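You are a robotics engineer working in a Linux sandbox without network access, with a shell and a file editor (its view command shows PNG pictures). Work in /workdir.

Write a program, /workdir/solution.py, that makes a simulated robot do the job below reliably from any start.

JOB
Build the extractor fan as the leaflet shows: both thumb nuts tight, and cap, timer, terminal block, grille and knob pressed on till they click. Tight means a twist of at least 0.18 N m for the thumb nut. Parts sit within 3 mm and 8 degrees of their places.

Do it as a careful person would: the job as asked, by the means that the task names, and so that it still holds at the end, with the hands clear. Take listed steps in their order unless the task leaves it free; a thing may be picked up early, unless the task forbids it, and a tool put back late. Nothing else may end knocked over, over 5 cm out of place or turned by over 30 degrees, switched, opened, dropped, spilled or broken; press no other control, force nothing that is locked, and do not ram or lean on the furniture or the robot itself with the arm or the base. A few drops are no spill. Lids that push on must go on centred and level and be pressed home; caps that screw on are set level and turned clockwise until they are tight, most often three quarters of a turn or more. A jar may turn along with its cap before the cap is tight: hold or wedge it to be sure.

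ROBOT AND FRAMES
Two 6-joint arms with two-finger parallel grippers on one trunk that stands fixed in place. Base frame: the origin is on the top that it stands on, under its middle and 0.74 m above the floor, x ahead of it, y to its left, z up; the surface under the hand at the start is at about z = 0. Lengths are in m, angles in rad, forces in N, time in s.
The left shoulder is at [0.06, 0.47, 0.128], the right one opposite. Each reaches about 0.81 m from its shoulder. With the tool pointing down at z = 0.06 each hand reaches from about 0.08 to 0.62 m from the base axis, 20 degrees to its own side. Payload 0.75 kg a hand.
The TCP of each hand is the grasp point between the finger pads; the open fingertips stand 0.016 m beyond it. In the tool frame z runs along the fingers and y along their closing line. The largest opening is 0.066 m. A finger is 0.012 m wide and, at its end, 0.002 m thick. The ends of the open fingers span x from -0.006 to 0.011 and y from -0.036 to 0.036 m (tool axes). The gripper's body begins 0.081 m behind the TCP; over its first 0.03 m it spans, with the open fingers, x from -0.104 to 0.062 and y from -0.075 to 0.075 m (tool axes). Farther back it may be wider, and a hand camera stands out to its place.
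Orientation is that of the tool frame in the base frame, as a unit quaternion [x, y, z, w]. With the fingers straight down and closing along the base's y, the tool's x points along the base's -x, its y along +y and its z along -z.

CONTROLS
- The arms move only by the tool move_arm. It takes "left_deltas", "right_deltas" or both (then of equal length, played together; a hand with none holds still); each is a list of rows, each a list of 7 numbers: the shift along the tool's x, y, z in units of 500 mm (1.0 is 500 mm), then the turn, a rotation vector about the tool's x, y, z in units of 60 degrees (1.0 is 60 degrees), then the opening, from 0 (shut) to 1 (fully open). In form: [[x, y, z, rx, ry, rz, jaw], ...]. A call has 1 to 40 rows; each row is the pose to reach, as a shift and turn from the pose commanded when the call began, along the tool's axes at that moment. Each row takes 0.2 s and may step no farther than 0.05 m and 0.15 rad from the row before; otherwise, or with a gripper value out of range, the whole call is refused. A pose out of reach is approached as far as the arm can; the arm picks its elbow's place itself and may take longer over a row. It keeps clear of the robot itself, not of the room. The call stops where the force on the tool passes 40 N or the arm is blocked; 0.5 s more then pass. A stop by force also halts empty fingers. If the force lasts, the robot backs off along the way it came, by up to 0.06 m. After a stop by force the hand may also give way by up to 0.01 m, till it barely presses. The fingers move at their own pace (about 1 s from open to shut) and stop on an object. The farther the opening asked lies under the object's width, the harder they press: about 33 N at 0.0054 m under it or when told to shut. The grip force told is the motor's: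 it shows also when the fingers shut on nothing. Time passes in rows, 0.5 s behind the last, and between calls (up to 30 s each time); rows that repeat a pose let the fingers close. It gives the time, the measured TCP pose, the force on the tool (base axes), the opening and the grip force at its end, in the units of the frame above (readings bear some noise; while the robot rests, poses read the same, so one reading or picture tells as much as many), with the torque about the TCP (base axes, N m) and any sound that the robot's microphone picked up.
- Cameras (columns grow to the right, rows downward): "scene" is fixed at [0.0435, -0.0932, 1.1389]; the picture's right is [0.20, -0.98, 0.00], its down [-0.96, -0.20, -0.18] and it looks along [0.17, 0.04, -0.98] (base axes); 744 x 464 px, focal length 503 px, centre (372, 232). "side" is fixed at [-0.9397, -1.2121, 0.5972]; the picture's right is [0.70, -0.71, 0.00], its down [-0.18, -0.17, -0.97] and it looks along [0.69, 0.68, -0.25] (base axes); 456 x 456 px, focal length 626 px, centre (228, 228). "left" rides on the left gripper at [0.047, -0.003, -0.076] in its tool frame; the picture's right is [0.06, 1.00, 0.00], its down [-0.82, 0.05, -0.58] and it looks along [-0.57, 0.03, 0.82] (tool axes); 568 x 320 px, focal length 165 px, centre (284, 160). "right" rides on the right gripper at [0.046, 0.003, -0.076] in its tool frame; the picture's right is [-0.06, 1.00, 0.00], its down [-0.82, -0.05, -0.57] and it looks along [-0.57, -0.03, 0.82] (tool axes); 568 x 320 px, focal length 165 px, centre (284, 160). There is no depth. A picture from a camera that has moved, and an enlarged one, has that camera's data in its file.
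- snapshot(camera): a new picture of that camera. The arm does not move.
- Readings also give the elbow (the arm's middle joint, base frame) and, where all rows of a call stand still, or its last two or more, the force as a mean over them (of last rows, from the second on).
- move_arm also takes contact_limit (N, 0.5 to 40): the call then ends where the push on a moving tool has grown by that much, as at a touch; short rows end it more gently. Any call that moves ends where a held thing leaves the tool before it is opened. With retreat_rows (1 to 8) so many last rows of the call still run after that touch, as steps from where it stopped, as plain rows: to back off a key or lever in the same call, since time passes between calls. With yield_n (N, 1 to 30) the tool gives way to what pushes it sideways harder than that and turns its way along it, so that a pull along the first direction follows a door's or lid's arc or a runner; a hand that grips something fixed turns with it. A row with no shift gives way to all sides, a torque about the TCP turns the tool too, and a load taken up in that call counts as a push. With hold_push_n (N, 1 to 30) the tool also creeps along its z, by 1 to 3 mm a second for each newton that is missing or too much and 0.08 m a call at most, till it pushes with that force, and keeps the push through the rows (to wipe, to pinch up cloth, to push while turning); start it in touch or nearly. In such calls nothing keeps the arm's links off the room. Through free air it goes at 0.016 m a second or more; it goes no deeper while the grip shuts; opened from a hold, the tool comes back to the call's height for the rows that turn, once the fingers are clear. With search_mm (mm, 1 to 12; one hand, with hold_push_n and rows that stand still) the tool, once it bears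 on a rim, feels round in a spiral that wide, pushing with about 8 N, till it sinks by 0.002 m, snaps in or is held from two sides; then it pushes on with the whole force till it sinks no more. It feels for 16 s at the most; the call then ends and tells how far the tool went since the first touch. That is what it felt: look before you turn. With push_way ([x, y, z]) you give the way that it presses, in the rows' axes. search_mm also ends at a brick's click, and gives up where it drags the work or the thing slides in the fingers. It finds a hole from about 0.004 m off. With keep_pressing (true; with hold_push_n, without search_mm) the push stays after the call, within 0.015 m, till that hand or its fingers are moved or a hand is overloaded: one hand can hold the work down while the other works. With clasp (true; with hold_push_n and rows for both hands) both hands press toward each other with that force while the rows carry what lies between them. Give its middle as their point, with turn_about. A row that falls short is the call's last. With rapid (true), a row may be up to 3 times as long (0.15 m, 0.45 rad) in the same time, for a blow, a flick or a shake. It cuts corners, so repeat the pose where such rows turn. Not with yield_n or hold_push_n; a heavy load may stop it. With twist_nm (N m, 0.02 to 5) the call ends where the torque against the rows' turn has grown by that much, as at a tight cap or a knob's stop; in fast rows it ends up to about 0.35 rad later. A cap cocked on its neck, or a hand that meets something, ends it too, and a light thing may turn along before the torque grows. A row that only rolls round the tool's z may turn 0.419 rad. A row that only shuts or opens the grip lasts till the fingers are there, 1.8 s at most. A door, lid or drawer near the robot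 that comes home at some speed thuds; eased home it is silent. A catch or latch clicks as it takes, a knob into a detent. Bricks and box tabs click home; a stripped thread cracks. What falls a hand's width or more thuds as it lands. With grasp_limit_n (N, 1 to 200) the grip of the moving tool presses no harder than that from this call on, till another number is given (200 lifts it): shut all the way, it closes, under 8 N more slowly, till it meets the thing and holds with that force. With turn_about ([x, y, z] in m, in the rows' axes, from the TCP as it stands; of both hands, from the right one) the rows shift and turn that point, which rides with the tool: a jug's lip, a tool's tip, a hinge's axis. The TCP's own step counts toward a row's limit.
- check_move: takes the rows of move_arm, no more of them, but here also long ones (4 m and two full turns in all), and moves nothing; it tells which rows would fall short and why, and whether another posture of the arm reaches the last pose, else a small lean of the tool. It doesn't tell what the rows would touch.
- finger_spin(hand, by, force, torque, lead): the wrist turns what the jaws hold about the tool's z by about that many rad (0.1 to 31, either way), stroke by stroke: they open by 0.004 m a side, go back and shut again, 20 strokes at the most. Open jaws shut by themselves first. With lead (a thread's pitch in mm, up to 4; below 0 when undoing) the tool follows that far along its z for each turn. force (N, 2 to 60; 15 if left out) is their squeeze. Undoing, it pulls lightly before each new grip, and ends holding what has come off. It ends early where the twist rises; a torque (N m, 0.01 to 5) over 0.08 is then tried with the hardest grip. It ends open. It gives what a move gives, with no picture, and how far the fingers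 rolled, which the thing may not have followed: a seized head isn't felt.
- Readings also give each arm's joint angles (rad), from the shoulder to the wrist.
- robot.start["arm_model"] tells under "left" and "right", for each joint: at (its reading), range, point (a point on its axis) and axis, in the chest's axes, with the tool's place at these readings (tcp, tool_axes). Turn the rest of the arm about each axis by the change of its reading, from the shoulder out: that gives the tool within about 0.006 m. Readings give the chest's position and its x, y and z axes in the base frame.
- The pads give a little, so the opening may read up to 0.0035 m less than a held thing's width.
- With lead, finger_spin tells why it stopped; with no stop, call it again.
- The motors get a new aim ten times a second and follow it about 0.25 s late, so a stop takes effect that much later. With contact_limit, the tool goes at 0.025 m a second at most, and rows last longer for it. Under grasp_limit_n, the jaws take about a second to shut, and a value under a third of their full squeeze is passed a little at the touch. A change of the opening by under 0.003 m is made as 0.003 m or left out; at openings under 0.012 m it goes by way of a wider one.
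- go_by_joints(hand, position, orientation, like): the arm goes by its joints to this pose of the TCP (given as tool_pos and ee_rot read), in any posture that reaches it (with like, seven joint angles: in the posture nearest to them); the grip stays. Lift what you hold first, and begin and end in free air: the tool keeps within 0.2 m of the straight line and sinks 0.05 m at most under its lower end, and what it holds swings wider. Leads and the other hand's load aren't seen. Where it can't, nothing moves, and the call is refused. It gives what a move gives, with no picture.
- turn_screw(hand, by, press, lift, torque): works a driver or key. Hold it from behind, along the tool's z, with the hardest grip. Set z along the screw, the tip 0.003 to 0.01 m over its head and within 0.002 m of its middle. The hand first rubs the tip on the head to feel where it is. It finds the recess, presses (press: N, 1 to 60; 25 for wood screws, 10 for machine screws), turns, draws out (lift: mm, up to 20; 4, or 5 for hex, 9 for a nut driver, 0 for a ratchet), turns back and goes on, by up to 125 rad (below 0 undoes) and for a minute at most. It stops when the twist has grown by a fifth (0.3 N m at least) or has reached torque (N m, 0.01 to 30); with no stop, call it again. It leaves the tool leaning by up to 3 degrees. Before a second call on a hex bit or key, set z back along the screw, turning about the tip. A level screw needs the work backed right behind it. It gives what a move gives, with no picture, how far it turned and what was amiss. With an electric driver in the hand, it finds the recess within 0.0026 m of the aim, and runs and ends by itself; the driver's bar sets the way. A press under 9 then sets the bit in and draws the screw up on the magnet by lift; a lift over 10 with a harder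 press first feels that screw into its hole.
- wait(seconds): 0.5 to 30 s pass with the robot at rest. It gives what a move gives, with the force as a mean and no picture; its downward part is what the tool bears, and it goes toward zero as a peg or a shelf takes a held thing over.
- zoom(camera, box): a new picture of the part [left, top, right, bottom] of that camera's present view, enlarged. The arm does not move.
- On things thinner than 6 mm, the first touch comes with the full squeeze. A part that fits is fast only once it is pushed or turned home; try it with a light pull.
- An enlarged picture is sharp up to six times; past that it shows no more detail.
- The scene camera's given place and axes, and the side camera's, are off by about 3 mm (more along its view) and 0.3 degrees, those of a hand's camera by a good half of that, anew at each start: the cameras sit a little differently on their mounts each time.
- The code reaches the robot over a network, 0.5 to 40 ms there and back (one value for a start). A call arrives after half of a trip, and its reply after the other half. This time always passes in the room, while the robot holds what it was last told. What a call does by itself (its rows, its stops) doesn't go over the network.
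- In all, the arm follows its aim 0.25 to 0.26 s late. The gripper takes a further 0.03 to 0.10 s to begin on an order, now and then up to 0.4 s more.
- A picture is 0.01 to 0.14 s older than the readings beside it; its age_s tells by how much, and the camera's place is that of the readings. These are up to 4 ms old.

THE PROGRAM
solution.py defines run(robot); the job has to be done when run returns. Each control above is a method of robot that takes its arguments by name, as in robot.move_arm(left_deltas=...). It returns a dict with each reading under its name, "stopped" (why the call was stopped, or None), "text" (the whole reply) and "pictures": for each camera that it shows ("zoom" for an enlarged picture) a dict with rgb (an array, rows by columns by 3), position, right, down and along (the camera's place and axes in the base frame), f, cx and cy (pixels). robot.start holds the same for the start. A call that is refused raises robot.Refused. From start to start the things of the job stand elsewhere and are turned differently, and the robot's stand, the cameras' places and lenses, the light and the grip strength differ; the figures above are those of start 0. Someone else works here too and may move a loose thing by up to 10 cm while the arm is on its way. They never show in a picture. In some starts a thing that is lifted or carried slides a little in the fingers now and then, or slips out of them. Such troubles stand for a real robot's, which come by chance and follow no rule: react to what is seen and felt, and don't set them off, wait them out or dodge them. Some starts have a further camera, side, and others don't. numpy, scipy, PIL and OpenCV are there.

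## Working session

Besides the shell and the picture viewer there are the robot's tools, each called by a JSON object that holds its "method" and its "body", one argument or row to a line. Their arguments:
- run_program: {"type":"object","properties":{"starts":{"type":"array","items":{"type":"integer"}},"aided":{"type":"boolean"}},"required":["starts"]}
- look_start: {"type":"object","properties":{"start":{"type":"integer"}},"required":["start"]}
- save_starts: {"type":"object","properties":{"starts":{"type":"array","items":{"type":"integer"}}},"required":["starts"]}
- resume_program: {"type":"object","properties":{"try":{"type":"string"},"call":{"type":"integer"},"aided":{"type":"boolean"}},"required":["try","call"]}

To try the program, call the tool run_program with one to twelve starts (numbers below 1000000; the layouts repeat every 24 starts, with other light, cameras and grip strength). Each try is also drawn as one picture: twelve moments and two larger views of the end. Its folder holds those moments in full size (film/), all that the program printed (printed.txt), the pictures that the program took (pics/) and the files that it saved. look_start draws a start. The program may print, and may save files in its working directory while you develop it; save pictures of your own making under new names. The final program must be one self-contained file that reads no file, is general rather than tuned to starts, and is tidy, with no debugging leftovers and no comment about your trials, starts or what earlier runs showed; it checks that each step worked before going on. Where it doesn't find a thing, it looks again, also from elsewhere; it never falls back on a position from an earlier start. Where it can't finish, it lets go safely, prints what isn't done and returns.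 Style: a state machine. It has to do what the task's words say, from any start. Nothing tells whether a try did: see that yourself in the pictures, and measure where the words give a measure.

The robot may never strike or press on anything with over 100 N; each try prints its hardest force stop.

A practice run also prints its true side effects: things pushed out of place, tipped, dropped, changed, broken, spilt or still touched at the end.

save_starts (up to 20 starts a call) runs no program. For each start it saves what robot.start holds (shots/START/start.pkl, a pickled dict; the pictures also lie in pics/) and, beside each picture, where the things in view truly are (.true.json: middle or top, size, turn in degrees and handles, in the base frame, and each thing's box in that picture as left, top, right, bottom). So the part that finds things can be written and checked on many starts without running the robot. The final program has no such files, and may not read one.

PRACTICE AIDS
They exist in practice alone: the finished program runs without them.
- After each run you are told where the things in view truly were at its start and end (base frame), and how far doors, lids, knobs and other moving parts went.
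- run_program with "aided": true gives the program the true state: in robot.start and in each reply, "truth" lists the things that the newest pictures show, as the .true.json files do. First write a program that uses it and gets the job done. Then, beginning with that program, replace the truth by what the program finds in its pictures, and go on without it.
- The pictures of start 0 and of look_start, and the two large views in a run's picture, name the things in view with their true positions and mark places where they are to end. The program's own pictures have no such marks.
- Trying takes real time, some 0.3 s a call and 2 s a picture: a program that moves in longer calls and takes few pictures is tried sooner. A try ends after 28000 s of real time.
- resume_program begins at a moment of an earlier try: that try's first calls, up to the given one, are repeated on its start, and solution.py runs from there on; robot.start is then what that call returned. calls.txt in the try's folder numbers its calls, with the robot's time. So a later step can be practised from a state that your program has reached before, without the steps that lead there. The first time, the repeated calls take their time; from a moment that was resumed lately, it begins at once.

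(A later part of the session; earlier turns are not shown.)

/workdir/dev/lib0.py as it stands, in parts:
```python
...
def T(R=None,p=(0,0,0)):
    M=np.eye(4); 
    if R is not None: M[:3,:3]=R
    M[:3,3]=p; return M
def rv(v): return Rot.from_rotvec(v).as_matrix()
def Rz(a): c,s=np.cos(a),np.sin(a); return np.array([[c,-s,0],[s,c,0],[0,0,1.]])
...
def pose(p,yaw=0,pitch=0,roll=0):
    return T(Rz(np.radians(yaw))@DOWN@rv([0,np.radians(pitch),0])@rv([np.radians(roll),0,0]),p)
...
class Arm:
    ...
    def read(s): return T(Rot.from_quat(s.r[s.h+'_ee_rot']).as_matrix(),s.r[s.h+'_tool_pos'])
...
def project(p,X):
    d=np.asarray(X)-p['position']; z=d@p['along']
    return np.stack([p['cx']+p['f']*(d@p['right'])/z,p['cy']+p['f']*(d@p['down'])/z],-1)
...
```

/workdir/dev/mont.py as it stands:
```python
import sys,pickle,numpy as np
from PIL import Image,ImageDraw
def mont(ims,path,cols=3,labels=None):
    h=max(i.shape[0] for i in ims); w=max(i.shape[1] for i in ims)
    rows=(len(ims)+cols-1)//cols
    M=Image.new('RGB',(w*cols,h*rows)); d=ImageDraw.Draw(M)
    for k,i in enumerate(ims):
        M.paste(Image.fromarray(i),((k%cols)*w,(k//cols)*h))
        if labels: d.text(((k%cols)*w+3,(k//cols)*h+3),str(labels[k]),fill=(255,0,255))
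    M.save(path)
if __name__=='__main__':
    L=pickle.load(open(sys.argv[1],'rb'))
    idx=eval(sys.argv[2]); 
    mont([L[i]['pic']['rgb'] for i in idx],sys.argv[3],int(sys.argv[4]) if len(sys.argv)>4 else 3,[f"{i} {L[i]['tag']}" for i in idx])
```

View /tmp/a.png

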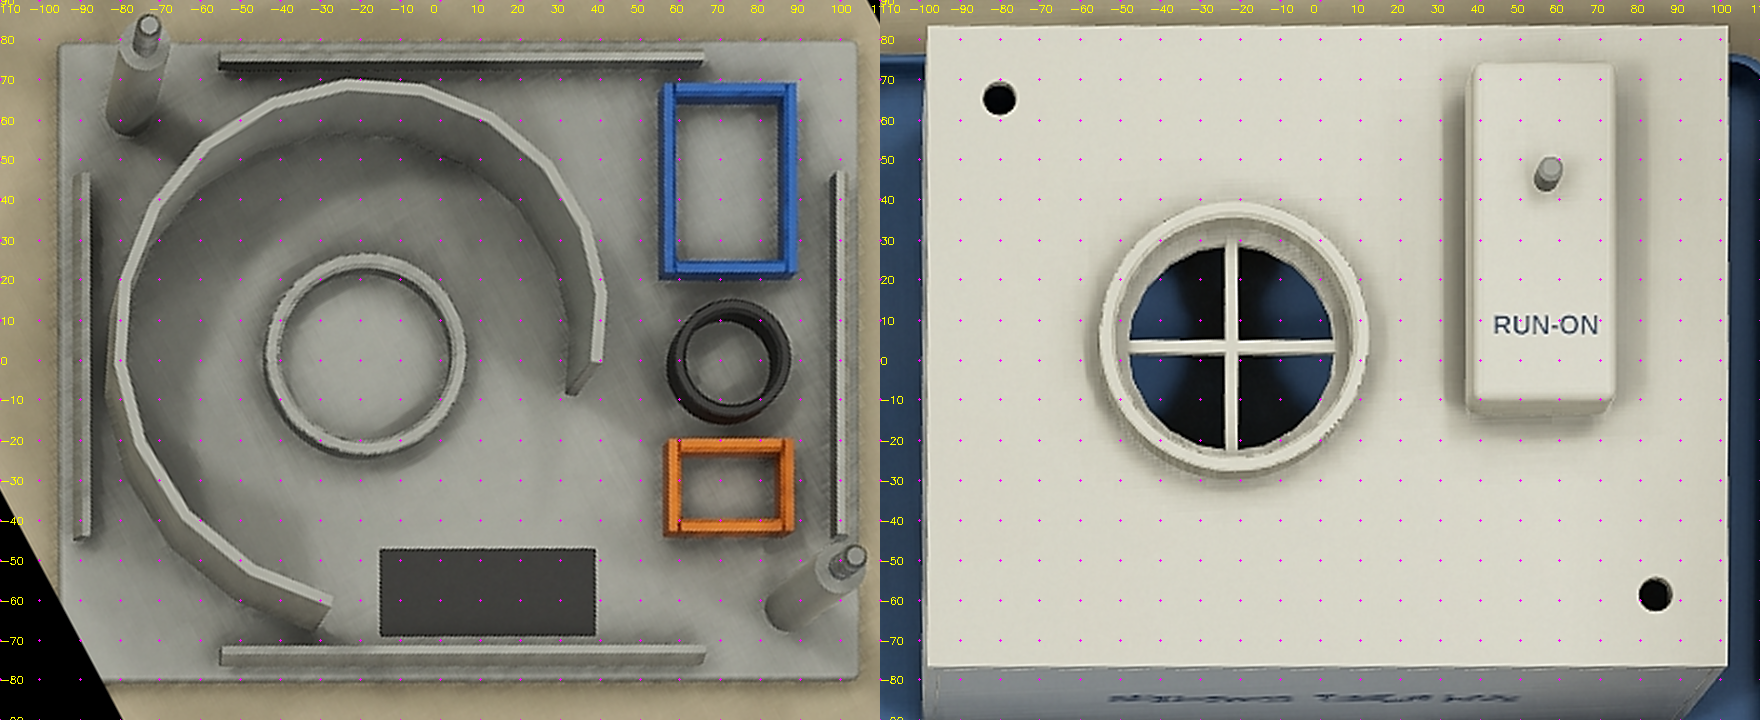

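```bash
cd /workdir/dev; cat > vis0.py <<'EOF'
import numpy as np, cv2
from scipy.spatial.transform import Rotation as Rot
from lib0 import T,Rz,rv
MM=1e-3
inv=np.linalg.inv
def apply(M,X): return np.asarray(X)@M[:3,:3].T+M[:3,3]
def moved(M,d):
    """M shifted by d[:3] and turned by d[3:] about its origin (world axes)."""
    return T(rv(d[3:])@M[:3,:3],M[:3,3]+d[:3])
def between(A,B):
    return np.r_[B[:3,3]-A[:3,3],Rot.from_matrix(B[:3,:3]@A[:3,:3].T).as_rotvec()]
class View:
    def __init__(s,p,pose=None):
        s.rgb=p['rgb']; s.f,s.cx,s.cy=p['f'],p['cx'],p['cy']
        s.told=T(Rot.from_matrix(np.array([p['right'],p['down'],p['along']]).T).as_matrix(),p['position'])
        s.pose=s.told if pose is None else pose
        s.h,s.w=s.rgb.shape[:2]; s.free=np.ones((s.h,s.w),np.uint8); s._b={}
    def blurred(s,sig):
        if sig not in s._b: s._b[sig]=cv2.GaussianBlur(s.rgb.astype('f4'),(0,0),sig)
        return s._b[sig]
    def project(s,X):
        c=apply(inv(s.pose),X); z=np.maximum(c[...,2:],1e-3)
        return s.f*c[...,:2]/z+[s.cx,s.cy]
    def rays(s,uv):
        uv=np.asarray(uv,float)
        return np.concatenate([(uv-[s.cx,s.cy])/s.f,np.ones_like(uv[...,:1])],-1)@s.pose[:3,:3].T
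    def at_height(s,uv,z):
        d=s.rays(uv); o=s.pose[:3,3]
        return o+d*(z-o[2])/d[...,2:]
    def sample(s,im,uv):
        m=(uv.reshape(len(uv),-1,2)-.5).astype('f4')
        return cv2.remap(im,m,None,cv2.INTER_LINEAR,borderMode=cv2.BORDER_REPLICATE).reshape(uv.shape[:-1]+im.shape[2:])
    def usable(s,uv):
        i=np.floor(uv).astype(int); ok=(i[:,0]>2)&(i[:,0]<s.w-3)&(i[:,1]>2)&(i[:,1]<s.h-3)
        ok[ok]=s.free[i[ok,1],i[ok,0]]>0
        return ok
NAN=(np.nan,)*3
class Model:
    counts=None
    def __init__(s,pitch=1.):
        s.boxes=[]; s.cones=[]; s.X=[]; s.D=[]; s.pitch=pitch; s.ns=[]
    def _n(s,length):
        n=max(2,int(length/s.pitch)) if Model.counts is None else Model.counts[len(s.ns)]
        s.ns.append(n); return (np.arange(n)+.5)/n
    def line(s,a,b):
        a,b=np.array(a,float),np.array(b,float); L=np.linalg.norm(b-a); t=s._n(L)
        s.X.append((a+t[:,None]*(b-a))*MM); s.D.append(np.tile((b-a)/L,(len(t),1)))
    def circle(s,x,y,r,z):
        a=s._n(2*np.pi*r)*2*np.pi
        s.X.append(np.c_[x+r*np.cos(a),y+r*np.sin(a),z+0*a]*MM); s.D.append(np.c_[-np.sin(a),np.cos(a),0*a])
    def box(s,x,y,dx,dy,z0,z1,col,yaw=0,edges='tvb'):
        R=Rz(yaw); s.boxes.append([x*MM,y*MM,(z0+z1)/2*MM,dx/2*MM,dy/2*MM,(z1-z0)/2*MM,np.cos(yaw),np.sin(yaw),*col])
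        c=[R@[a*dx/2,b*dy/2,0]+[x,y,0] for a,b in((1,1),(-1,1),(-1,-1),(1,-1))]
        for k in range(4):
            if 't' in edges or 'l' in edges and k%2==(dx<dy): s.line(c[k]+[0,0,z1],c[k-3]+[0,0,z1])
            if 'b' in edges: s.line(c[k]+[0,0,z0],c[k-3]+[0,0,z0])
            if 'v' in edges: s.line(c[k]+[0,0,z0],c[k]+[0,0,z1])
        return s
    def lathe(s,x,y,prof,col,edges=True,skip=()):
        """prof: (r, z[, colour from here on]) from the outer foot up and inward"""
        for k,(a,b) in enumerate(zip(prof,prof[1:])):
            if len(a)>2: col=a[2]
            s.cones.append([x*MM,y*MM,a[0]*MM,a[1]*MM,b[0]*MM,b[1]*MM,float(edges),*col])
        if edges:
            for k,a in enumerate(prof):
                if a[0]>0 and k not in skip: s.circle(x,y,a[0],a[1])
        return s
    def done(s):
        s.B=np.array(s.boxes).reshape(-1,11); s.C=np.array(s.cones).reshape(-1,10)
        s.P=np.vstack(s.X) if s.X else np.zeros((0,3)); s.Tn=np.vstack(s.D) if s.X else np.zeros((0,3))
        return s
    def outline(s,eye):
        X=[s.P]; D=[s.Tn]
        for x,y,r0,z0,r1,z1,e in s.C[:,:7]:
            if not e or z1-z0<2*MM: continue
            k=(r1-r0)/(z1-z0); rho=np.hypot(eye[0]-x,eye[1]-y); c=(r0+k*(eye[2]-z0))/rho
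            if abs(c)>.98: continue
            t=(np.arange(12)+.5)/12
            for sg in(-1,1):
                a=np.arctan2(eye[1]-y,eye[0]-x)+sg*np.arccos(c); r=r0+t*(r1-r0)
                X.append(np.c_[x+r*np.cos(a),y+r*np.sin(a),z0+t*(z1-z0)]); D.append(np.tile([k*np.cos(a),k*np.sin(a),1],(12,1)))
        return np.vstack(X),np.vstack(D)
    def cast(s,o,d):
        """nearest hit of rays o + t d: t, normal, colour"""
        n=len(d); best=np.full(n,np.inf); N=np.zeros((n,3)); col=np.full((n,3),np.nan); idx=np.arange(n)
        with np.errstate(divide='ignore',invalid='ignore'):
            if len(s.B):
                B=s.B; c,sn=B[:,6],B[:,7]; r=o-B[:,:3]
                oo=[c*r[:,0]+sn*r[:,1],c*r[:,1]-sn*r[:,0],r[:,2]]
                dd=[c*d[:,:1]+sn*d[:,1:2],c*d[:,1:2]-sn*d[:,:1],d[:,2:]+0*c]
                mid=np.array([-a/b for a,b in zip(oo,dd)]); ext=B[:,3:6].T[:,None]/np.abs(dd)
                near=mid-ext; t=near.max(0); t[~((t<(mid+ext).min(0))&(t>0))]=np.inf
                j=t.argmin(1); best=t[idx,j]; ax=near[:,idx,j].argmax(0)
                e=np.eye(3)[ax]*-np.sign(np.array(dd)[ax,idx,j])[:,None]
                N=np.c_[c[j]*e[:,0]-sn[j]*e[:,1],sn[j]*e[:,0]+c[j]*e[:,1],e[:,2]]; col=B[j,8:].copy()
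            if len(s.C):
                x,y,r0,z0,r1,z1=s.C[:,:6].T; ox,oy=o[0]-x,o[1]-y; dx,dy,dz=d[:,:1],d[:,1:2],d[:,2:]
                flat=np.abs(z1-z0)<1e-7; k=np.where(flat,0,(r1-r0)/(z1-z0)); ro=r0+k*(o[2]-z0)
                a=dx*dx+dy*dy-(k*dz)**2; b=ox*dx+oy*dy-ro*k*dz; cc=ox*ox+oy*oy-ro*ro
                t=np.where(flat,(z0-o[2])/dz,(-b-np.sign(z1-z0)*np.sqrt(b*b-a*cc))/a)
                px,py=ox+t*dx,oy+t*dy; r=np.hypot(px,py); z=o[2]+t*dz
                ok=np.where(flat,(r-r0)*(r-r1)<=0,(z-z0)*(z-z1)<=0)&(t>0); t=np.where(ok,t,np.inf)
                j=t.argmin(1); tj=t[idx,j]; w=tj<best; L=np.hypot(r1-r0,z1-z0); nr=((z1-z0)/L)[j]/r[idx,j]
                N[w]=np.c_[px[idx,j]*nr,py[idx,j]*nr,((r0-r1)/L)[j]][w]; col[w]=s.C[j,7:][w]; best=np.minimum(best,tj)
        col[np.isinf(best)]=np.nan
        return best,N,col
def edges(view,model,M,hide=(),limit=900):
    """visible edge points: index, points, tangents, expected step (nan: any)"""
    o=apply(inv(M),view.pose[:3,3]); X,D=model.outline(o)
    W=apply(M,X); uv=view.project(W); depth=(W-view.pose[:3,3])@view.pose[:3,2]
    i=np.flatnonzero(view.usable(uv)&(depth>.01))
    if len(i)>2*limit: i=i[np.linspace(0,len(i)-1,2*limit).astype(int)]
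    if not len(i): return i,X[i],D[i],X[i]
    uv,depth=uv[i],depth[i]
    t=view.project(apply(M,X[i]+1e-4*D[i]))-uv; L=np.linalg.norm(t,axis=1); t/=L[:,None]+1e-12; n=t[:,::-1]*[1,-1]
    rays=view.rays(np.vstack([uv+1.2*n,uv-1.2*n]))
    d,N,col=model.cast(o,rays@M[:3,:3]); up=N@M[2,:3]
    col=(col*(.55+.45*np.clip(up,-.3,1))[:,None]).reshape(2,-1,3); d=d.reshape(2,-1)
    tol=.5*MM+8*depth/view.f
    ok=(np.abs(d.min(0)-depth)<tol)&(L>.25*1e-4*view.f/depth)
    step=col[0]-col[1]; size=np.linalg.norm(step,axis=1); N=N.reshape(2,-1,3)
    with np.errstate(invalid='ignore'): jump=~(np.abs(d[0]-d[1])<2*tol)
    weak=size<12
    ok&=~weak|jump
    step[weak]=np.nan
    for other,Mo in hide:
        ok&=~(other.cast(apply(inv(Mo),view.pose[:3,3]),view.rays(np.vstack([uv+3*n,uv-3*n]))@Mo[:3,:3])[0].reshape(2,-1).min(0)<depth)
    with np.errstate(invalid='ignore',divide='ignore'): step=step/size[:,None]
    return i[ok],X[i][ok],D[i][ok],step[ok]
def image_normals(view,M,X,D):
    uv=view.project(apply(M,X)); t=view.project(apply(M,X+1e-4*D))-uv; t/=np.linalg.norm(t,axis=1)[:,None]
    return uv,t,t[:,::-1]*[1,-1]
def response(g,level,step):
    known=~np.isnan(step[:,0]); sh=(-1,)+(1,)*(g.ndim-2)
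    r=np.where(known.reshape(sh),(g*np.nan_to_num(step).reshape(sh+(3,))).sum(-1),.8*np.linalg.norm(g,axis=-1))
    return np.maximum(r,0)/(level+60)
def match(view,M,X,D,step,reach):
    uv,t,n=image_normals(view,M,X,D)
    h=max(1,round(reach/6))*1.; k=int(np.ceil(reach/h))+2; s=np.arange(-k,k+1)*h
    im=view.blurred(.7*h)
    prof=sum(view.sample(im,uv[:,None]+s[:,None]*n[:,None]+a*t[:,None]) for a in(-2,0,2))/3
    r=response(prof[:,2:]-prof[:,:-2],prof[:,1:-1].mean(-1),step); s=s[1:-1]
    peak=(r[:,1:-1]>r[:,:-2])&(r[:,1:-1]>=r[:,2:])
    val=np.where(peak,r[:,1:-1]/(r[:,1:-1]+.15)*np.exp(-.5*(s[1:-1]/reach)**2*1.5),0)
    j=val.argmax(1)+1; i=np.arange(len(j)); a,b,c=r[i,j-1],r[i,j],r[i,j+1]
    off=s[j]+h*np.clip(.5*(a-c)/np.minimum(a-2*b+c,-1e-9),-.5,.5)
    w=np.where(val.max(1)>0,b*b/(b*b+.06**2),0)
    return uv+off[:,None]*n,n,w
def jacobian(view,M,X,n):
    W=apply(M,X); c=apply(inv(view.pose),W)
    g=np.c_[n,-(n*c[:,:2]).sum(1)/c[:,2]]*(view.f/c[:,2:])@view.pose[:3,:3].T
    return np.c_[g,np.cross(W-M[:3,3],g)]
def fit(views,model,M,sigma,reaches=(10,6,4,2.5,2.5),hide=(),prior=None):
    prior=M if prior is None else prior; Li=np.diag(1/np.square(sigma)); last=None
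    for reach in reaches:
        if last is None or np.abs(between(last,M)*[1,1,1,.05,.05,.05]).max()>1*MM:
            E=[edges(v,model,M,hide) for v in views]; last=M
        obs=[(v,e,*match(v,M,*e[1:],reach)) for v,e in zip(views,E) if len(e[0])]
        if not obs: return M,0,None,[]
        for it in range(4):
            J=np.vstack([jacobian(v,M,e[1],n) for v,e,p,n,w in obs])
            r=np.concatenate([((p-v.project(apply(M,e[1])))*n).sum(1) for v,e,p,n,w in obs])
            w=np.concatenate([o[4] for o in obs]); ww=w/(1+(r/(reach*(.6 if it<1 else .35)))**2)**2
            ww2=ww*min(1,60/max(ww.sum(),1))/max(1,reach/4)**2
            H=J.T@(J*ww2[:,None])+Li
            M=moved(M,np.linalg.solve(H,J.T@(ww2*r)+Li@between(M,prior)))
    return M,ww.mean(),inv(H),obs
def shift_search(view,model,M,reach,hide=(),cell=None):
    """best picture shift of the model: (score, du, dv)"""
    i,X,D,step=edges(view,model,M,hide,200)
    if len(i)<10: return 0,np.zeros(2)
    uv,t,n=image_normals(view,M,X,D)
    cell=cell or max(1.5,reach/16); im=view.blurred(round(.7*cell,1)); a=np.arange(-int(reach/cell),int(reach/cell)+1)*cell
    S=np.stack(np.meshgrid(a,a),-1).reshape(-1,2); P=uv[:,None]+S
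    p,q=view.sample(im,P+cell*n[:,None]),view.sample(im,P-cell*n[:,None])
    r=response(p-q,(p+q).mean(-1)/2,step); sc=(r/(r+.12)).mean(0)
    return sc.max(),S[sc.argmax()]
def turn_view(view,M,shift):
    """M turned about the camera so that it moves by shift in the picture"""
    c=view.project(M[:3,3]); c=np.clip(c,0,[view.w,view.h]); a,b=view.rays(c),view.rays(c+shift); w=np.cross(a,b)/np.linalg.norm(a)/np.linalg.norm(b)
    R=rv(w); o=view.pose[:3,3]
    return T(R,o-R@o)@M
def draw(view,model,M,obs=None,scale=2,hide=()):
    im=cv2.resize(view.rgb,None,fx=scale,fy=scale,interpolation=cv2.INTER_CUBIC)
    im[cv2.resize(view.free,None,fx=scale,fy=scale)==0]//=2
    i,X,D,step=edges(view,model,M,hide,3000)
    for (u,v),k in zip(view.project(apply(M,X))*scale,np.isnan(step[:,0])):
        cv2.circle(im,(int(u*16-8),int(v*16-8)),10,(0,255,255) if k else (255,0,255),-1,cv2.LINE_AA,4)
    return im
EOF
cat > geo.py <<'EOF'
from vis0 import *
GREY=(165,165,162); FLOOR=(135,135,132); BLUE=(45,95,200); ORANGE=(225,115,35); BLACK=(55,55,55); WHITE=(240,238,228); STEEL=NAN
PP=dict(t=4,ax=-24,ri=21.7,ro=25,rh=10,sr=58.2,sw=2.5,sh=42,a0=-8,da=19.4,px=82,py=62,pr=6.5,ph=64,st=3,
        sx=67,ty=44,tw=27.5,tl=41.5,th=14,wt=3,cx=67,cy=-1,ci=11.7,co=14.5,ch=18,bx=67,by=-33,bw=25.5,bl=17.5,bh=14,ry=74.5,rx=94.5,rw=3,rlh=12,rl1=120,rl2=90,lx=8,ly=-57,lw=54,ll=22,lh=4.3)
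def plate(p=PP):
    g=type('G',(),p); m=Model(2.)
    m.box(0,0,200,160,0,g.t,FLOOR)
    m.lathe(g.ax,0,[(g.ro,g.t),(g.ro,g.rh),(g.ri,g.rh),(g.ri,g.t)],GREY)
    for k in range(14):
        a=np.radians(g.a0+g.da*(k+.5))
        m.box(g.ax+g.sr*np.cos(a),g.sr*np.sin(a),g.sw,2*(g.sr+g.sw/2)*np.tan(np.radians(g.da/2)),g.t,g.sh,GREY,a,'l')
    for s in(1,-1):
        m.lathe(s*g.px,-s*g.py,[(g.pr,g.t),(g.pr,g.ph),(g.st,g.ph,STEEL),(g.st,79),(2,80),(0,80)],GREY,skip=(2,3,4))
        m.box(0,s*g.ry,g.rl1,g.rw,g.t,g.rlh,GREY); m.box(s*g.rx,0,g.rw,g.rl2,g.t,g.rlh,GREY)
        for x,y,w,l,h,c in((g.sx,g.ty,g.tw,g.tl,g.th,BLUE),(g.bx,g.by,g.bw,g.bl,g.bh,ORANGE)):
            m.box(x+s*(w+g.wt)/2,y,g.wt,l+2*g.wt,g.t,h,c); m.box(x,y+s*(l+g.wt)/2,w+2*g.wt,g.wt,g.t,h,c)
    m.lathe(g.cx,g.cy,[(g.co,g.t),(g.co,g.ch),(g.ci,g.ch),(g.ci,g.t)],BLACK)
    m.box(g.lx,g.ly,g.lw,g.ll,g.t,g.lh,(70,70,70),edges='t')
    return m.done()
def finger_mask(v,tool,opening):
    for s in(1,-1):
        y=opening/2
        pts=[(x,s*(y+dy),z) for x,dy,z in[(.009,-.001,.017),(-.009,-.001,.017),(.009,.005,.017),(-.009,.005,.017),(.027,-.001,-.04),(-.027,-.001,-.04),(.027,.03,-.035),(-.027,.03,-.035)]]
        cv2.fillConvexPoly(v.free,cv2.convexHull(v.project(apply(tool,pts)).astype('i4')),0)
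        pts=[(x,s*(y+dy),z) for x,dy,z in[(.027,0,-.04),(-.03,0,-.04),(.027,.1,-.04),(-.03,.1,-.04),(.027,0,-.055),(-.03,0,-.07),(.027,.1,-.055),(-.03,.1,-.07)]]
        cv2.fillConvexPoly(v.free,cv2.convexHull(v.project(apply(tool,pts)).astype('i4')),0)
EOF
cat > t1.py <<'EOF'
from geo import *
import pickle,time
from mont import mont
m=plate(); ims=[]; out=[]
for s in (0,3,5):
  L=pickle.load(open(f'../runs/005_start{s}/log.pkl','rb'))
  for l in L:
    if l['tag'] not in('scene fan back plate','platez'): continue
    t=[t for t in l['truth'] if t['name']=='fan back plate'][0]
    M0=T(Rz(np.radians(t['yaw'])),[*t['centre'][:2],0]); v=View(l['pic'])
    if l['cam']!='scene': finger_mask(v,l['read'],l['opening'])
    t0=time.time()
    best=max(((*shift_search(v,m,M,40),M) for M in [moved(M0,np.array([0,0,dz,0,0,a])) for a in(-.05,0,.05) for dz in(-.01,0,.01)]),key=lambda x:x[0])
    M=turn_view(v,best[2],best[1]); t1=time.time()
    M,sc,C,obs=fit([v],m,M,[.02]*3+([.1]*3 if l['cam']!='scene' else [.005,.005,.1]),reaches=(10,10,6,6,4,2.5,2.5))
    print(s,l['tag'],round(best[0],2),best[1],round(sc,2),between(M0,M)*[1e3,1e3,1e3,57.3,57.3,57.3],'%.2f %.2f'%(t1-t0,time.time()-t1))
    ims.append(draw(v,m,M,scale=1.5)[:480]); out.append((v,M,l['cam']))
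pickle.dump(out,open('/tmp/platefits.pkl','wb'))
mont(ims[1:9],'/tmp/a.png',2)
EOF
python3 t1.py
```

```text
0 scene fan back plate 0.5 [-5.   7.5] 0.41 [ -3.1606   2.831  -17.8156   0.1269   0.2539   0.1969] 0.57 0.08
0 platez 0.54 [12.5 10. ] 0.37 [ 4.1688  8.3736 -3.9444  0.9745 -0.6605 -3.0341] 0.36 0.07
0 platez 0.53 [10.  -7.5] 0.37 [ 3.206   7.8667 -2.4072  2.0858  0.1184 -2.9078] 0.38 0.06
0 platez 0.53 [  5.  -12.5] 0.36 [ 1.9696  7.5439 -2.1213  2.0228  0.6054 -3.1764] 0.43 0.08
0 platez 0.48 [ -7.5 -12.5] 0.38 [ 1.2512  8.3913 -1.5451  2.1943  0.3178 -2.9284] 0.36 0.08
0 platez 0.49 [ 2.5 17.5] 0.38 [ 3.1809 10.3598 -2.3906  2.1094  0.7582 -3.1384] 0.44 0.11
0 platez 0.51 [ 7.5 -7.5] 0.27 [ 1.6832  5.5274 -4.2999  3.705  -1.1538 -1.8001] 0.38 0.06
0 platez 0.51 [10.   2.5] 0.35 [ 5.7426  4.0095 -6.8996  2.652  -0.7596 -2.3101] 0.36 0.07
0 platez 0.51 [10.   2.5] 0.34 [ 5.7119  4.0161 -6.8711  2.6827 -0.7367 -2.3147] 0.39 0.10
3 scene fan back plate 0.54 [ -2.5 -15. ] 0.45 [ 10.6552   0.3291 -11.2107   0.0212  -0.5454   0.2644] 0.51 0.12
3 platez 0.45 [-17.5 -17.5] 0.37 [-7.5698 -9.8896  3.1278 -3.0469  1.0662  3.2009] 0.44 0.09
3 platez 0.48 [-20.   5.] 0.34 [ -8.1706 -10.1255   2.834   -2.9008   1.659    3.2637] 0.47 0.11
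3 platez 0.52 [-15.  20.] 0.35 [ -8.32   -10.1793   2.5169  -3.1491   1.4327   3.4177] 0.49 0.14
3 platez 0.61 [ 0. 25.] 0.37 [-8.8418 -9.7478  2.3392 -3.1142  2.2691  3.2869] 0.49 0.13
3 platez 0.43 [  5.  -22.5] 0.33 [-8.1997 -9.3467  3.0043 -2.8906  1.3847  3.4726] 0.51 0.11
3 platez 0.47 [-12.5 -10. ] 0.33 [-6.9503 -3.8526  4.4989 -3.4275  2.26    3.6414] 0.48 0.11
3 platez 0.5 [-17.5   2.5] 0.34 [-6.6442 -9.751   0.2557 -3.2066  1.3076  2.5004] 0.52 0.12
3 platez 0.45 [-10.  10.] 0.37 [-7.2087 -8.1005 -4.0245 -2.6644  1.1236  2.0826] 0.53 0.10
5 scene fan back plate 0.54 [  2.5 -12.5] 0.42 [ 6.1348 -0.6361 -9.0271 -0.0277 -0.3195 -0.0225] 0.51 0.12
5 platez 0.58 [-12.5   2.5] 0.38 [ 2.245  -7.043   0.5171  0.0517 -1.9357  1.4059] 0.50 0.10
5 platez 0.54 [-5. 15.] 0.32 [ 4.8318 -8.2827 -6.5855 -3.8175 -4.2761  0.8448] 0.53 0.14
5 platez 0.49 [ 2.5 17.5] 0.36 [ 2.6627 -7.4429  0.4959 -0.3143 -2.2017  1.7071] 0.52 0.13
5 platez 0.5 [10.  5.] 0.36 [ 2.4381 -7.4575  0.5815 -0.5315 -1.8896  1.4553] 0.51 0.10
5 platez 0.5 [ -7.5 -17.5] 0.38 [ 2.2393 -7.0852  0.208  -1.0256 -2.1539  1.3376] 0.48 0.12
5 platez 0.49 [-12.5  12.5] 0.31 [ -0.5911 -10.8263   5.0815  -1.9807  -0.6867   0.608 ] 0.48 0.09
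5 platez 0.43 [-5. 10.] 0.39 [ 2.0739 -5.8891 -3.0523  0.4163 -2.8228  1.7804] 0.49 0.14
5 platez 0.49 [ 2.5 12.5] 0.43 [ 2.5761 -7.2201 -1.7761 -0.0228 -2.6214  1.1843] 0.49 0.10
```

View /tmp/a.png

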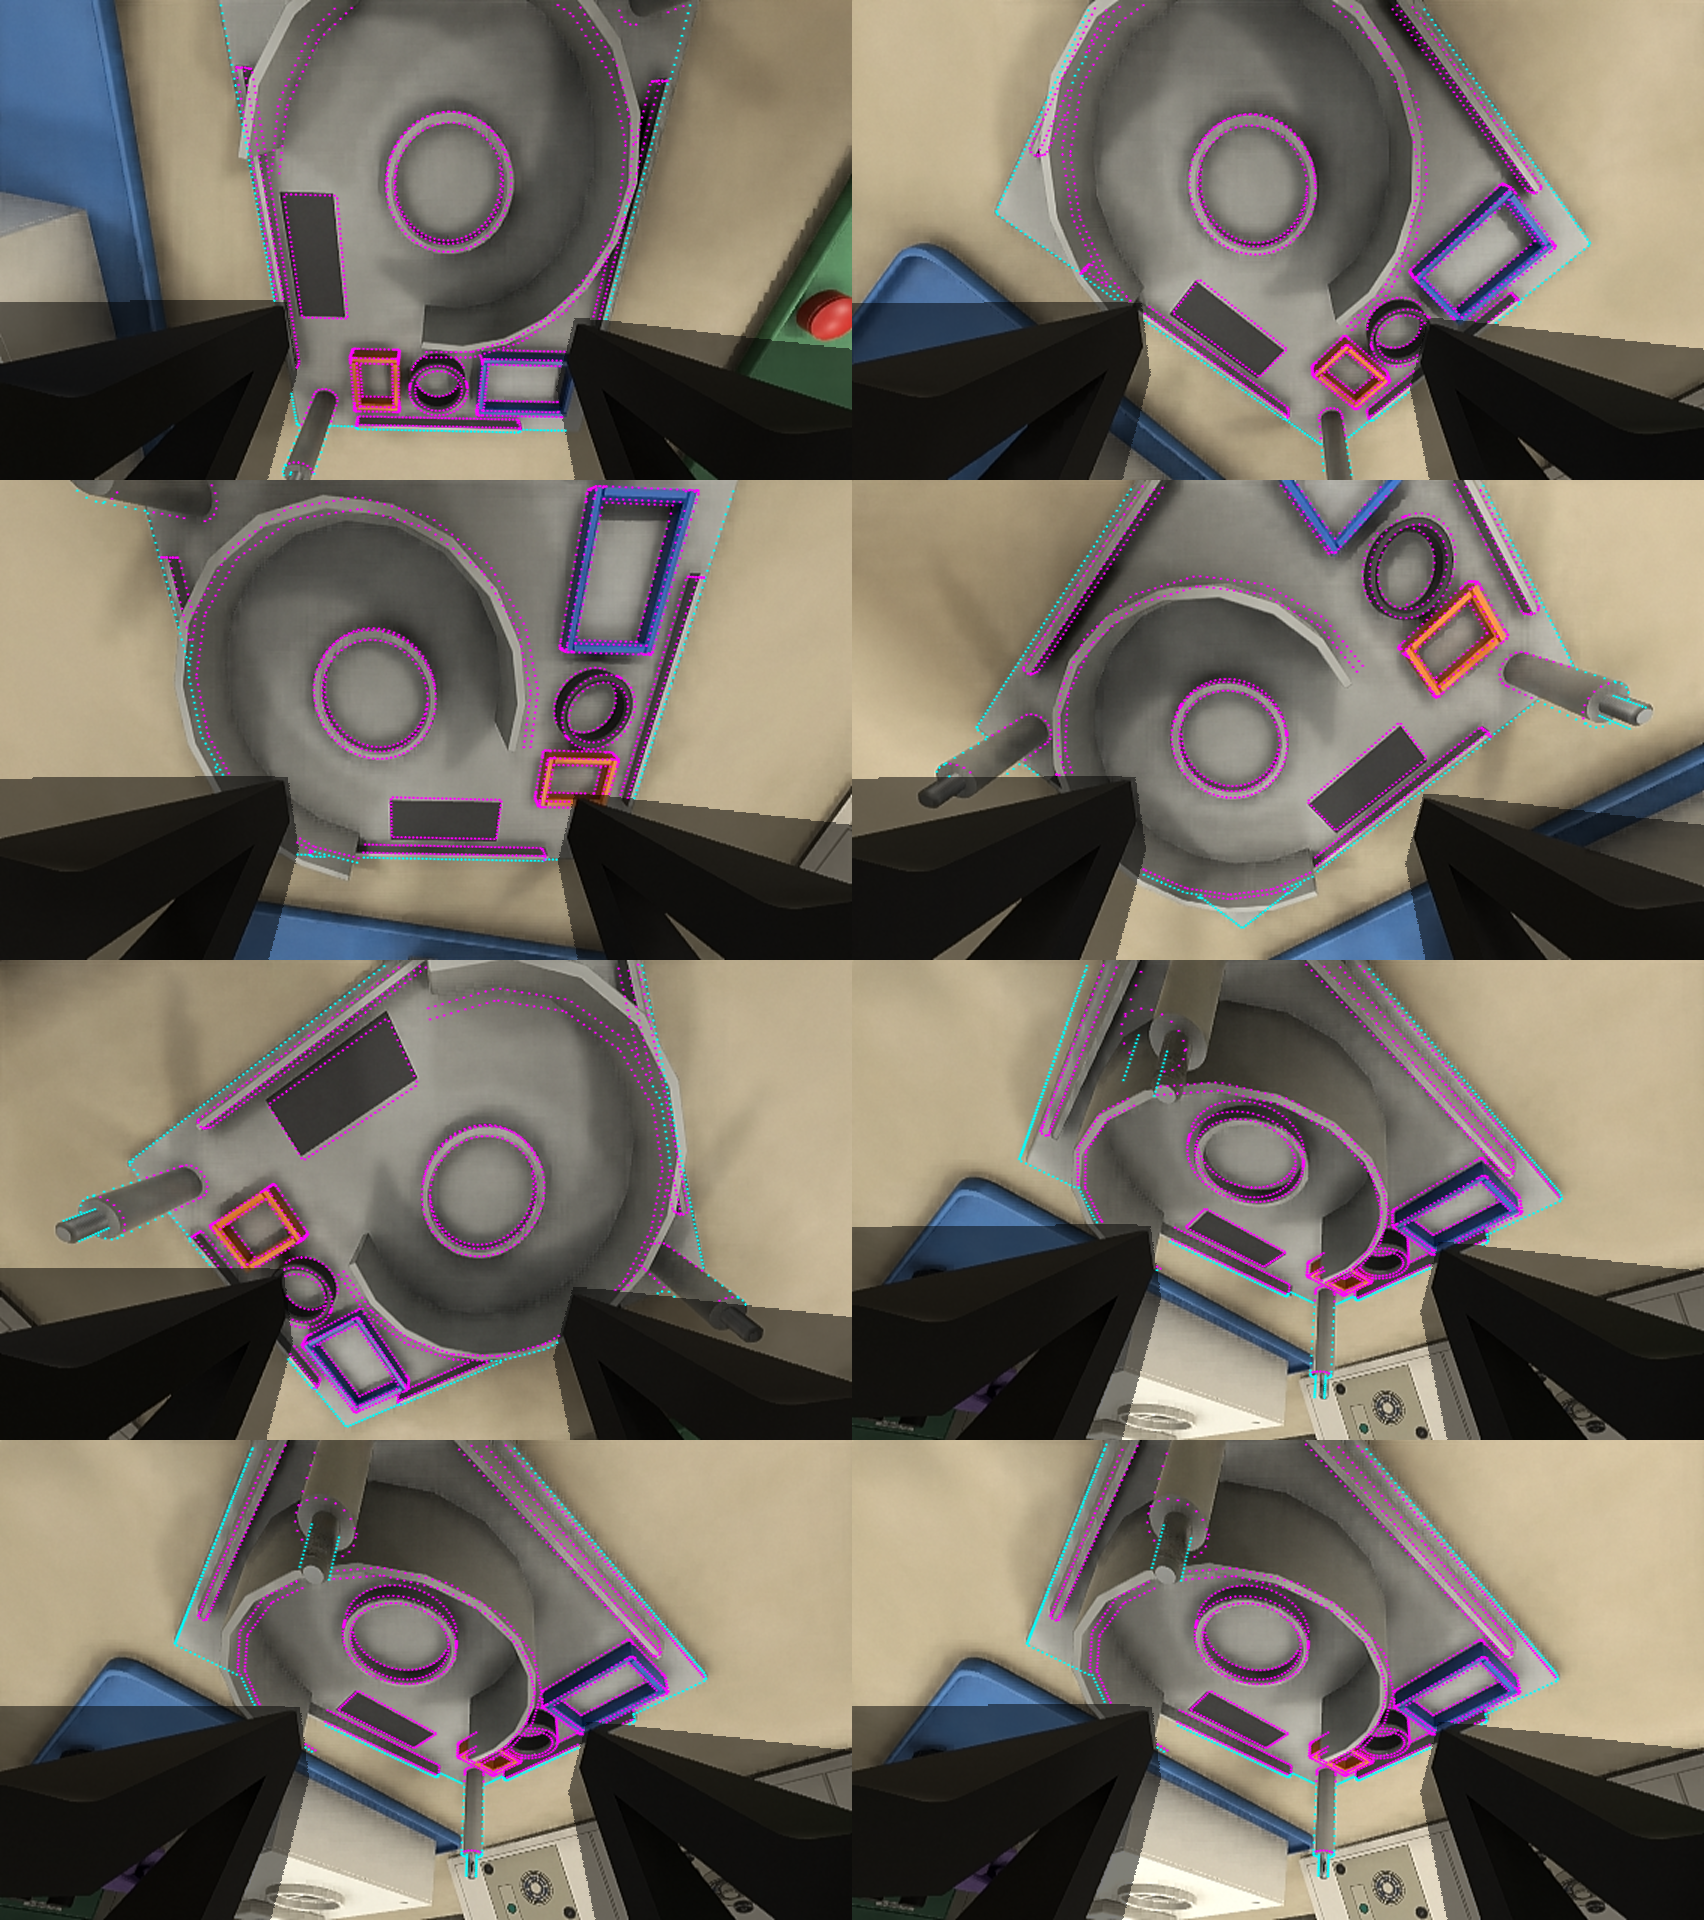

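```bash
cd /workdir/dev; cat > ba.py <<'EOF'
from vis0 import *
def bundle(build,P,data,free,reaches=(10,10,8,6,6,4,4,3,2.5,2.5),sig=lambda d:[.02]*3+[.1]*3,psig=3.):
    """data: list of [views, M, ...]"""
    P=dict(P); P0=dict(P); M0=[d[1].copy() for d in data]
    for reach in reaches:
        Model.counts=None; m=build(P); Model.counts=m.ns
        ms=[build({**P,k:P[k]+.01}) for k in free]; Model.counts=None
        H=np.eye(len(free))/psig**2; g=np.array([P0[k]-P[k] for k in free])/psig**2; keep=[]; tot=[]
        for d,Mp in zip(data,M0):
            vs,M=d[:2]; Js=[];Ks=[];rs=[];ws=[]
            for v in vs:
                i,X,D,step=edges(v,m,M,limit=1500)
                if not len(i): continue
                p,n,w=match(v,M,X,D,step,reach); uv=v.project(apply(M,X)); r=((p-uv)*n).sum(1)
                o=apply(inv(M),v.pose[:3,3]); n0=len(m.outline(o)[0])
                K=[]
                for mk in ms:
                    Xk=mk.outline(o)[0]
                    K.append(((v.project(apply(M,Xk[i]))-uv)*n).sum(1)/.01 if len(Xk)==n0 else 0*r)
                Js.append(jacobian(v,M,X,n)); Ks.append(np.array(K).T); rs.append(r); ws.append(w/(1+(r/(reach*.45))**2)**2)
            J,K,r,w=np.vstack(Js),np.vstack(Ks),np.concatenate(rs),np.concatenate(ws); tot.append(w.mean()); w=w*.2
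            Li=np.diag(1/np.square(sig(d))); A=inv(J.T@(J*w[:,None])+Li); B=J.T@(K*w[:,None]); b=J.T@(w*r)+Li@between(M,Mp)
            H+=K.T@(K*w[:,None])-B.T@A@B; g+=K.T@(w*r)-B.T@A@b; keep.append((A,B,b))
        dp=np.linalg.solve(H,g)
        for k,x in zip(free,dp): P[k]+=x
        for d,(A,B,b) in zip(data,keep): d[1]=moved(d[1],A@(b-B@dp))
    print('score',np.round(tot,2))
    print(', '.join(f'{k}={P[k]:.2f}({s:.2f})' for k,s in zip(free,np.sqrt(np.diag(inv(H))))))
    return P
EOF
python3 - <<'EOF'
import re
s=open('geo.py').read()
s=s.replace("""        m.box(g.ax+g.sr*np.cos(a),g.sr*np.sin(a),g.sw,2*(g.sr+g.sw/2)*np.tan(np.radians(g.da/2)),g.t,g.sh,GREY,a,'l')""",
"""        A,B=[np.array([np.cos(b),np.sin(b)])*(g.sr+g.dr*j) for j in(k,k+1) for b in [np.radians(g.a0+g.da*j)]]
        m.box(g.ax+(A+B)[0]/2,(A+B)[1]/2,np.linalg.norm(B-A)+.4,g.sw,g.t,g.sh,GREY,np.arctan2(*(B-A)[::-1]),'l')""").replace("sr=58.2,","sr=55,dr=.8,")
open('geo.py','w').write(s)
EOF
cat > t2.py <<'EOF'
from geo import *
from ba import *
import pickle
from mont import mont
F=pickle.load(open('/tmp/platefits.pkl','rb'))
data=[[[v],M,c] for v,M,c in F]
sig=lambda d:[.02]*3+([.1]*3 if d[2]!='scene' else [.005,.005,.1])
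P=bundle(plate,PP,data,list(PP),sig=sig,reaches=(14,14,12,12,10,10,8,8,6,6,4,4,3,3,2.5,2.5,2.5))
P=bundle(plate,P,data,list(PP),sig=sig,reaches=(4,3,3,2.5,2.5,2.5))
pickle.dump((P,data),open('/tmp/plateba.pkl','wb'))
m=plate(P)
mont([draw(d[0][0],m,d[1],scale=1.5)[:480] for d in [data[i] for i in (1,3,4,6,16,26)]],'/tmp/a.png',2)
EOF
time python3 t2.py
```

```text
score [0.68 0.66 0.67 0.69 0.66 0.66 0.59 0.59 0.59 0.71 0.62 0.63 0.61 0.61 0.62 0.57 0.62 0.63 0.73 0.61 0.64 0.63 0.64 0.7  0.55 0.58 0.65]
t=1.62(0.13), ax=-24.13(0.04), ri=21.59(0.04), ro=24.97(0.03), rh=8.84(0.16), sr=52.85(0.06), dr=1.12(0.01), sw=2.96(0.04), sh=40.60(0.15), a0=-12.00(0.39), da=19.69(0.05), px=82.76(0.07), py=62.55(0.07), pr=5.92(0.04), ph=60.38(0.21), st=2.93(0.05), sx=66.64(0.05), ty=43.37(0.05), tw=26.95(0.08), tl=41.07(0.09), th=9.72(0.16), wt=3.13(0.04), cx=66.64(0.07), cy=-2.01(0.06), ci=11.54(0.06), co=14.41(0.05), ch=12.02(0.20), bx=66.61(0.06), by=-33.27(0.05), bw=24.89(0.10), bl=16.94(0.09), bh=10.05(0.17), ry=73.96(0.03), rx=94.14(0.04), rw=2.18(0.03), rlh=9.11(0.13), rl1=120.92(0.23), rl2=90.53(0.19), lx=7.16(0.23), ly=-58.11(0.25), lw=53.45(0.46), ll=21.36(0.45), lh=2.69(0.45)
score [0.7  0.68 0.69 0.71 0.67 0.67 0.6  0.6  0.61 0.72 0.67 0.64 0.64 0.64 0.64 0.57 0.64 0.65 0.74 0.63 0.66 0.64 0.64 0.72 0.56 0.61 0.68]
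t=1.33(0.12), ax=-24.13(0.04), ri=21.58(0.04), ro=24.96(0.03), rh=8.54(0.15), sr=52.78(0.06), dr=1.12(0.01), sw=2.96(0.04), sh=40.30(0.13), a0=-12.81(0.39), da=19.73(0.05), px=82.73(0.07), py=62.54(0.07), pr=5.92(0.04), ph=60.04(0.20), st=2.93(0.05), sx=66.63(0.05), ty=43.36(0.05), tw=26.94(0.08), tl=41.06(0.09), th=9.43(0.15), wt=3.13(0.04), cx=66.63(0.07), cy=-2.01(0.06), ci=11.54(0.06), co=14.40(0.05), ch=11.70(0.19), bx=66.59(0.06), by=-33.27(0.05), bw=24.88(0.10), bl=16.92(0.09), bh=9.73(0.16), ry=73.94(0.03), rx=94.12(0.04), rw=2.18(0.03), rlh=8.82(0.12), rl1=120.90(0.23), rl2=90.53(0.19), lx=7.04(0.08), ly=-58.49(0.08), lw=53.81(0.16), ll=21.54(0.10), lh=1.38(0.24)
real	0m53.942s
user	1m30.749s
sys	0m5.875s
```

View /tmp/a.png

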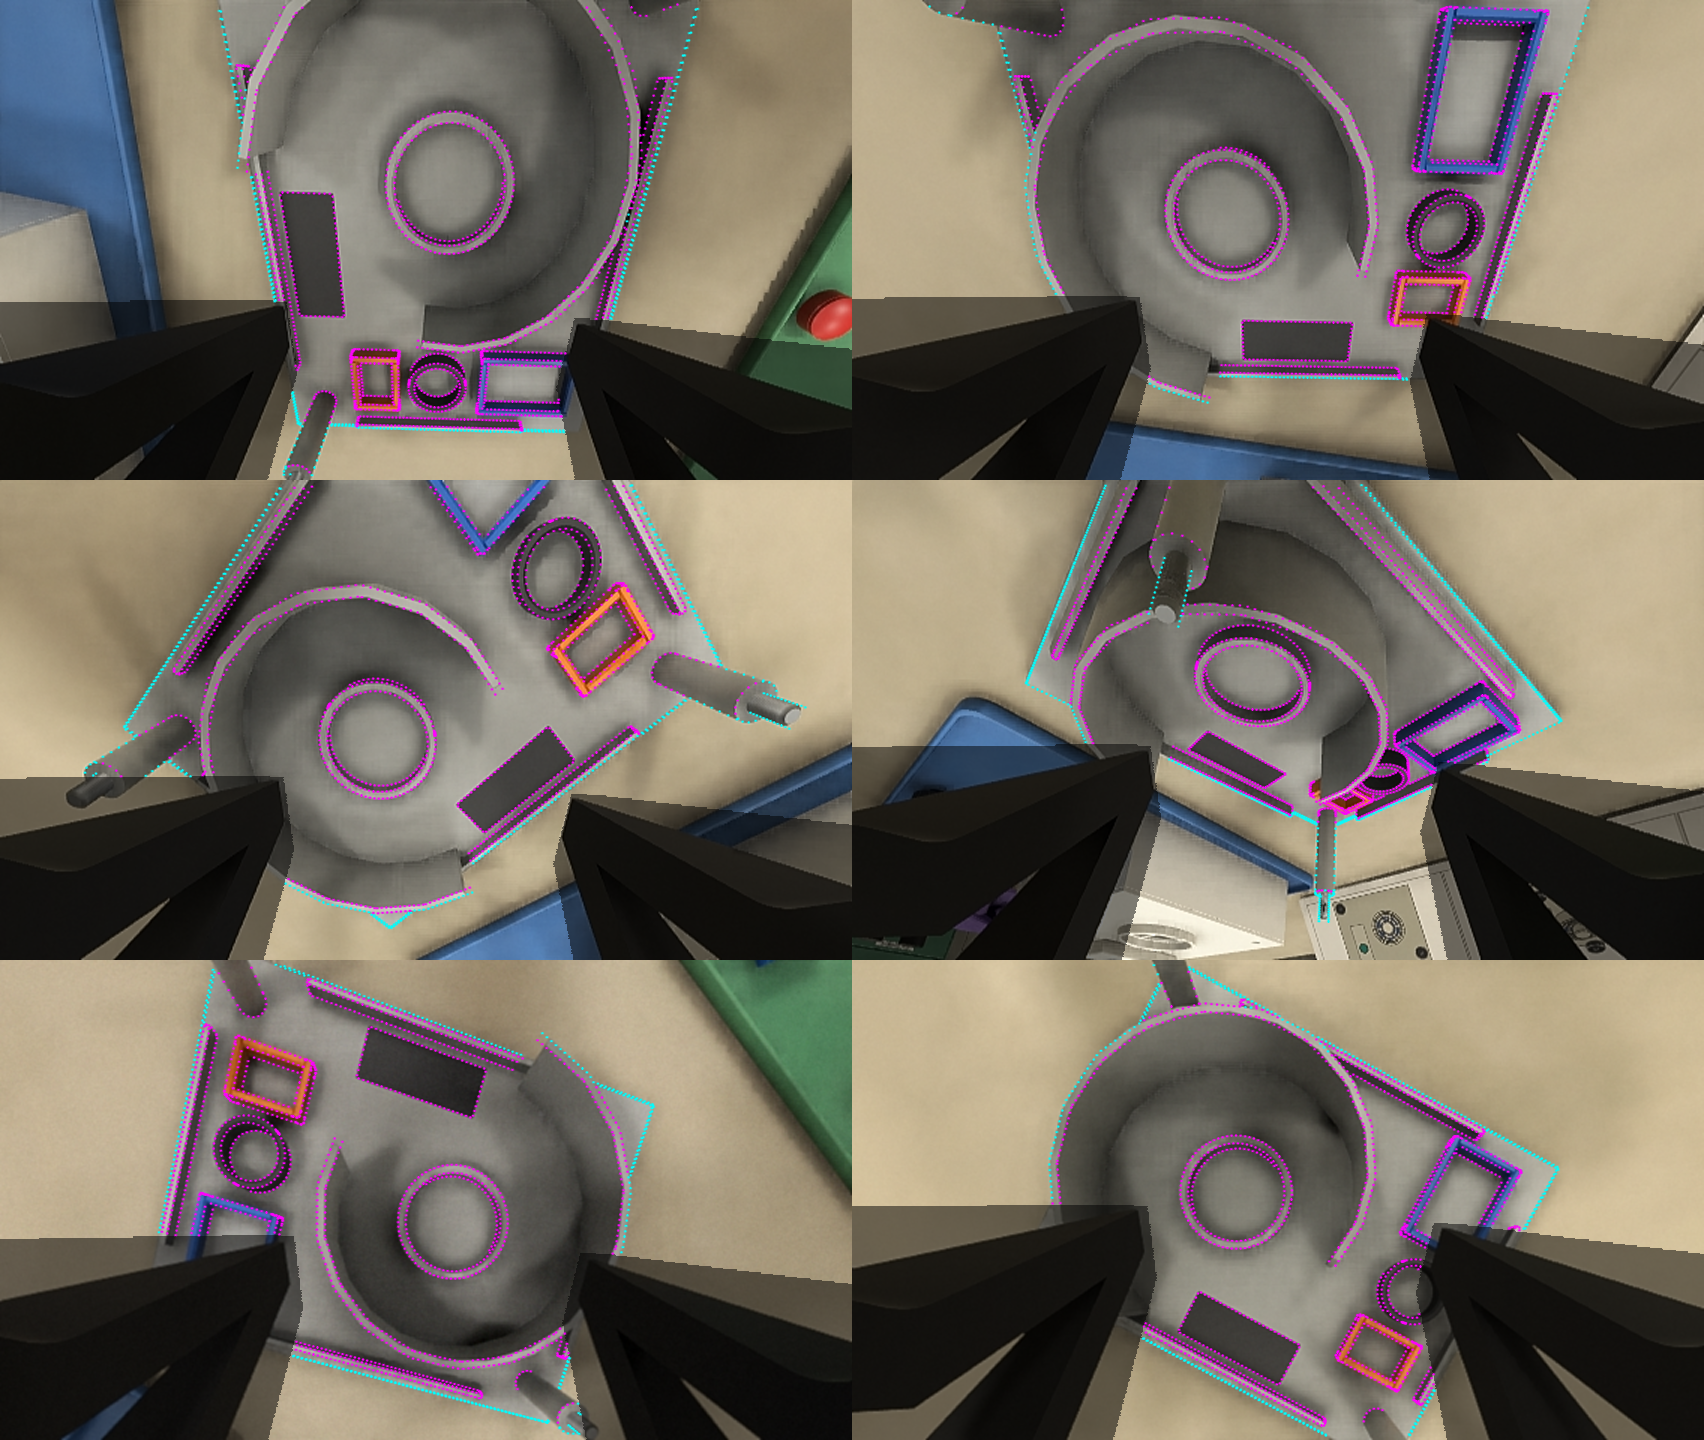

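```bash
cd /workdir/dev; python3 - <<'EOF'
s=open('geo.py').read()
s=s.replace("range(14)","range(15)").replace("m.box(0,0,200,160,0,g.t,FLOOR)","m.box(0,0,g.W,g.L,g.z0,g.t,FLOOR)").replace("(g.st,79),(2,80),(0,80)],GREY,skip=(2,3,4))","(g.st,g.top-1),(2,g.top),(0,g.top)],GREY,skip=(2,3))")
open('geo.py','w').write(s)
EOF
cat > t2.py <<'EOF'
from geo import *
from ba import *
import pickle
from mont import mont
P,data=pickle.load(open('/tmp/plateba.pkl','rb'))
t=P['t']
for k in P:
    if k in('rh','sh','ph','th','ch','bh','rlh','lh'): P[k]=(P[k]-t)*.991+4
    elif k not in('a0','da'): P[k]*=.991
P.update(t=4,px=82,py=62,sx=66,bx=66,cx=66,ax=-24,W=199,L=159,z0=1,top=80,a0=-10,da=18,dr=1,sr=52.5,lh=4.2)
for d in data: d[1]=d[1]@T(None,[0,0,(t-4)*MM])
free=[k for k in P if k not in('t','sx','bx','cx','ax')]
sig=lambda d:[.02]*3+([.1]*3 if d[2]!='scene' else [.005,.005,.1])
P=bundle(plate,P,data,free,sig=sig,reaches=(6,6,4,4,3,3,2.5,2.5,2.5,2,2,2))
pickle.dump((P,data),open('/tmp/plateba2.pkl','wb'))
m=plate(P)
mont([draw(d[0][0],m,d[1],scale=3)[:960] for d in [data[i] for i in (4,6)]],'/tmp/a.png',1)
EOF
time python3 t2.py
```

```text
score [0.7  0.68 0.68 0.71 0.66 0.67 0.61 0.61 0.61 0.73 0.63 0.64 0.63 0.62 0.64 0.55 0.63 0.63 0.75 0.62 0.65 0.64 0.64 0.72 0.56 0.59 0.66]
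ri=21.37(0.04), ro=24.74(0.03), rh=11.09(0.12), sr=52.44(0.05), dr=1.00(0.01), sw=2.90(0.03), sh=42.56(0.09), a0=-9.96(0.36), da=18.00(0.04), px=82.00(0.07), py=61.97(0.07), pr=5.87(0.04), ph=62.15(0.19), st=2.93(0.05), ty=42.99(0.05), tw=26.70(0.08), tl=40.69(0.10), th=12.00(0.11), wt=3.10(0.04), cy=-2.00(0.06), ci=11.41(0.06), co=14.28(0.05), ch=14.25(0.16), by=-32.99(0.05), bw=24.68(0.10), bl=16.76(0.09), bh=12.22(0.12), ry=73.30(0.04), rx=93.30(0.05), rw=2.18(0.04), rlh=11.34(0.08), rl1=119.88(0.24), rl2=89.75(0.20), lx=6.98(3.00), ly=-57.96(3.00), lw=53.32(3.00), ll=21.35(3.00), lh=4.20(3.00), W=198.34(0.12), L=158.64(0.09), z0=2.51(0.13), top=78.26(0.22)
real	0m22.754s
user	0m37.348s
sys	0m2.813s
```

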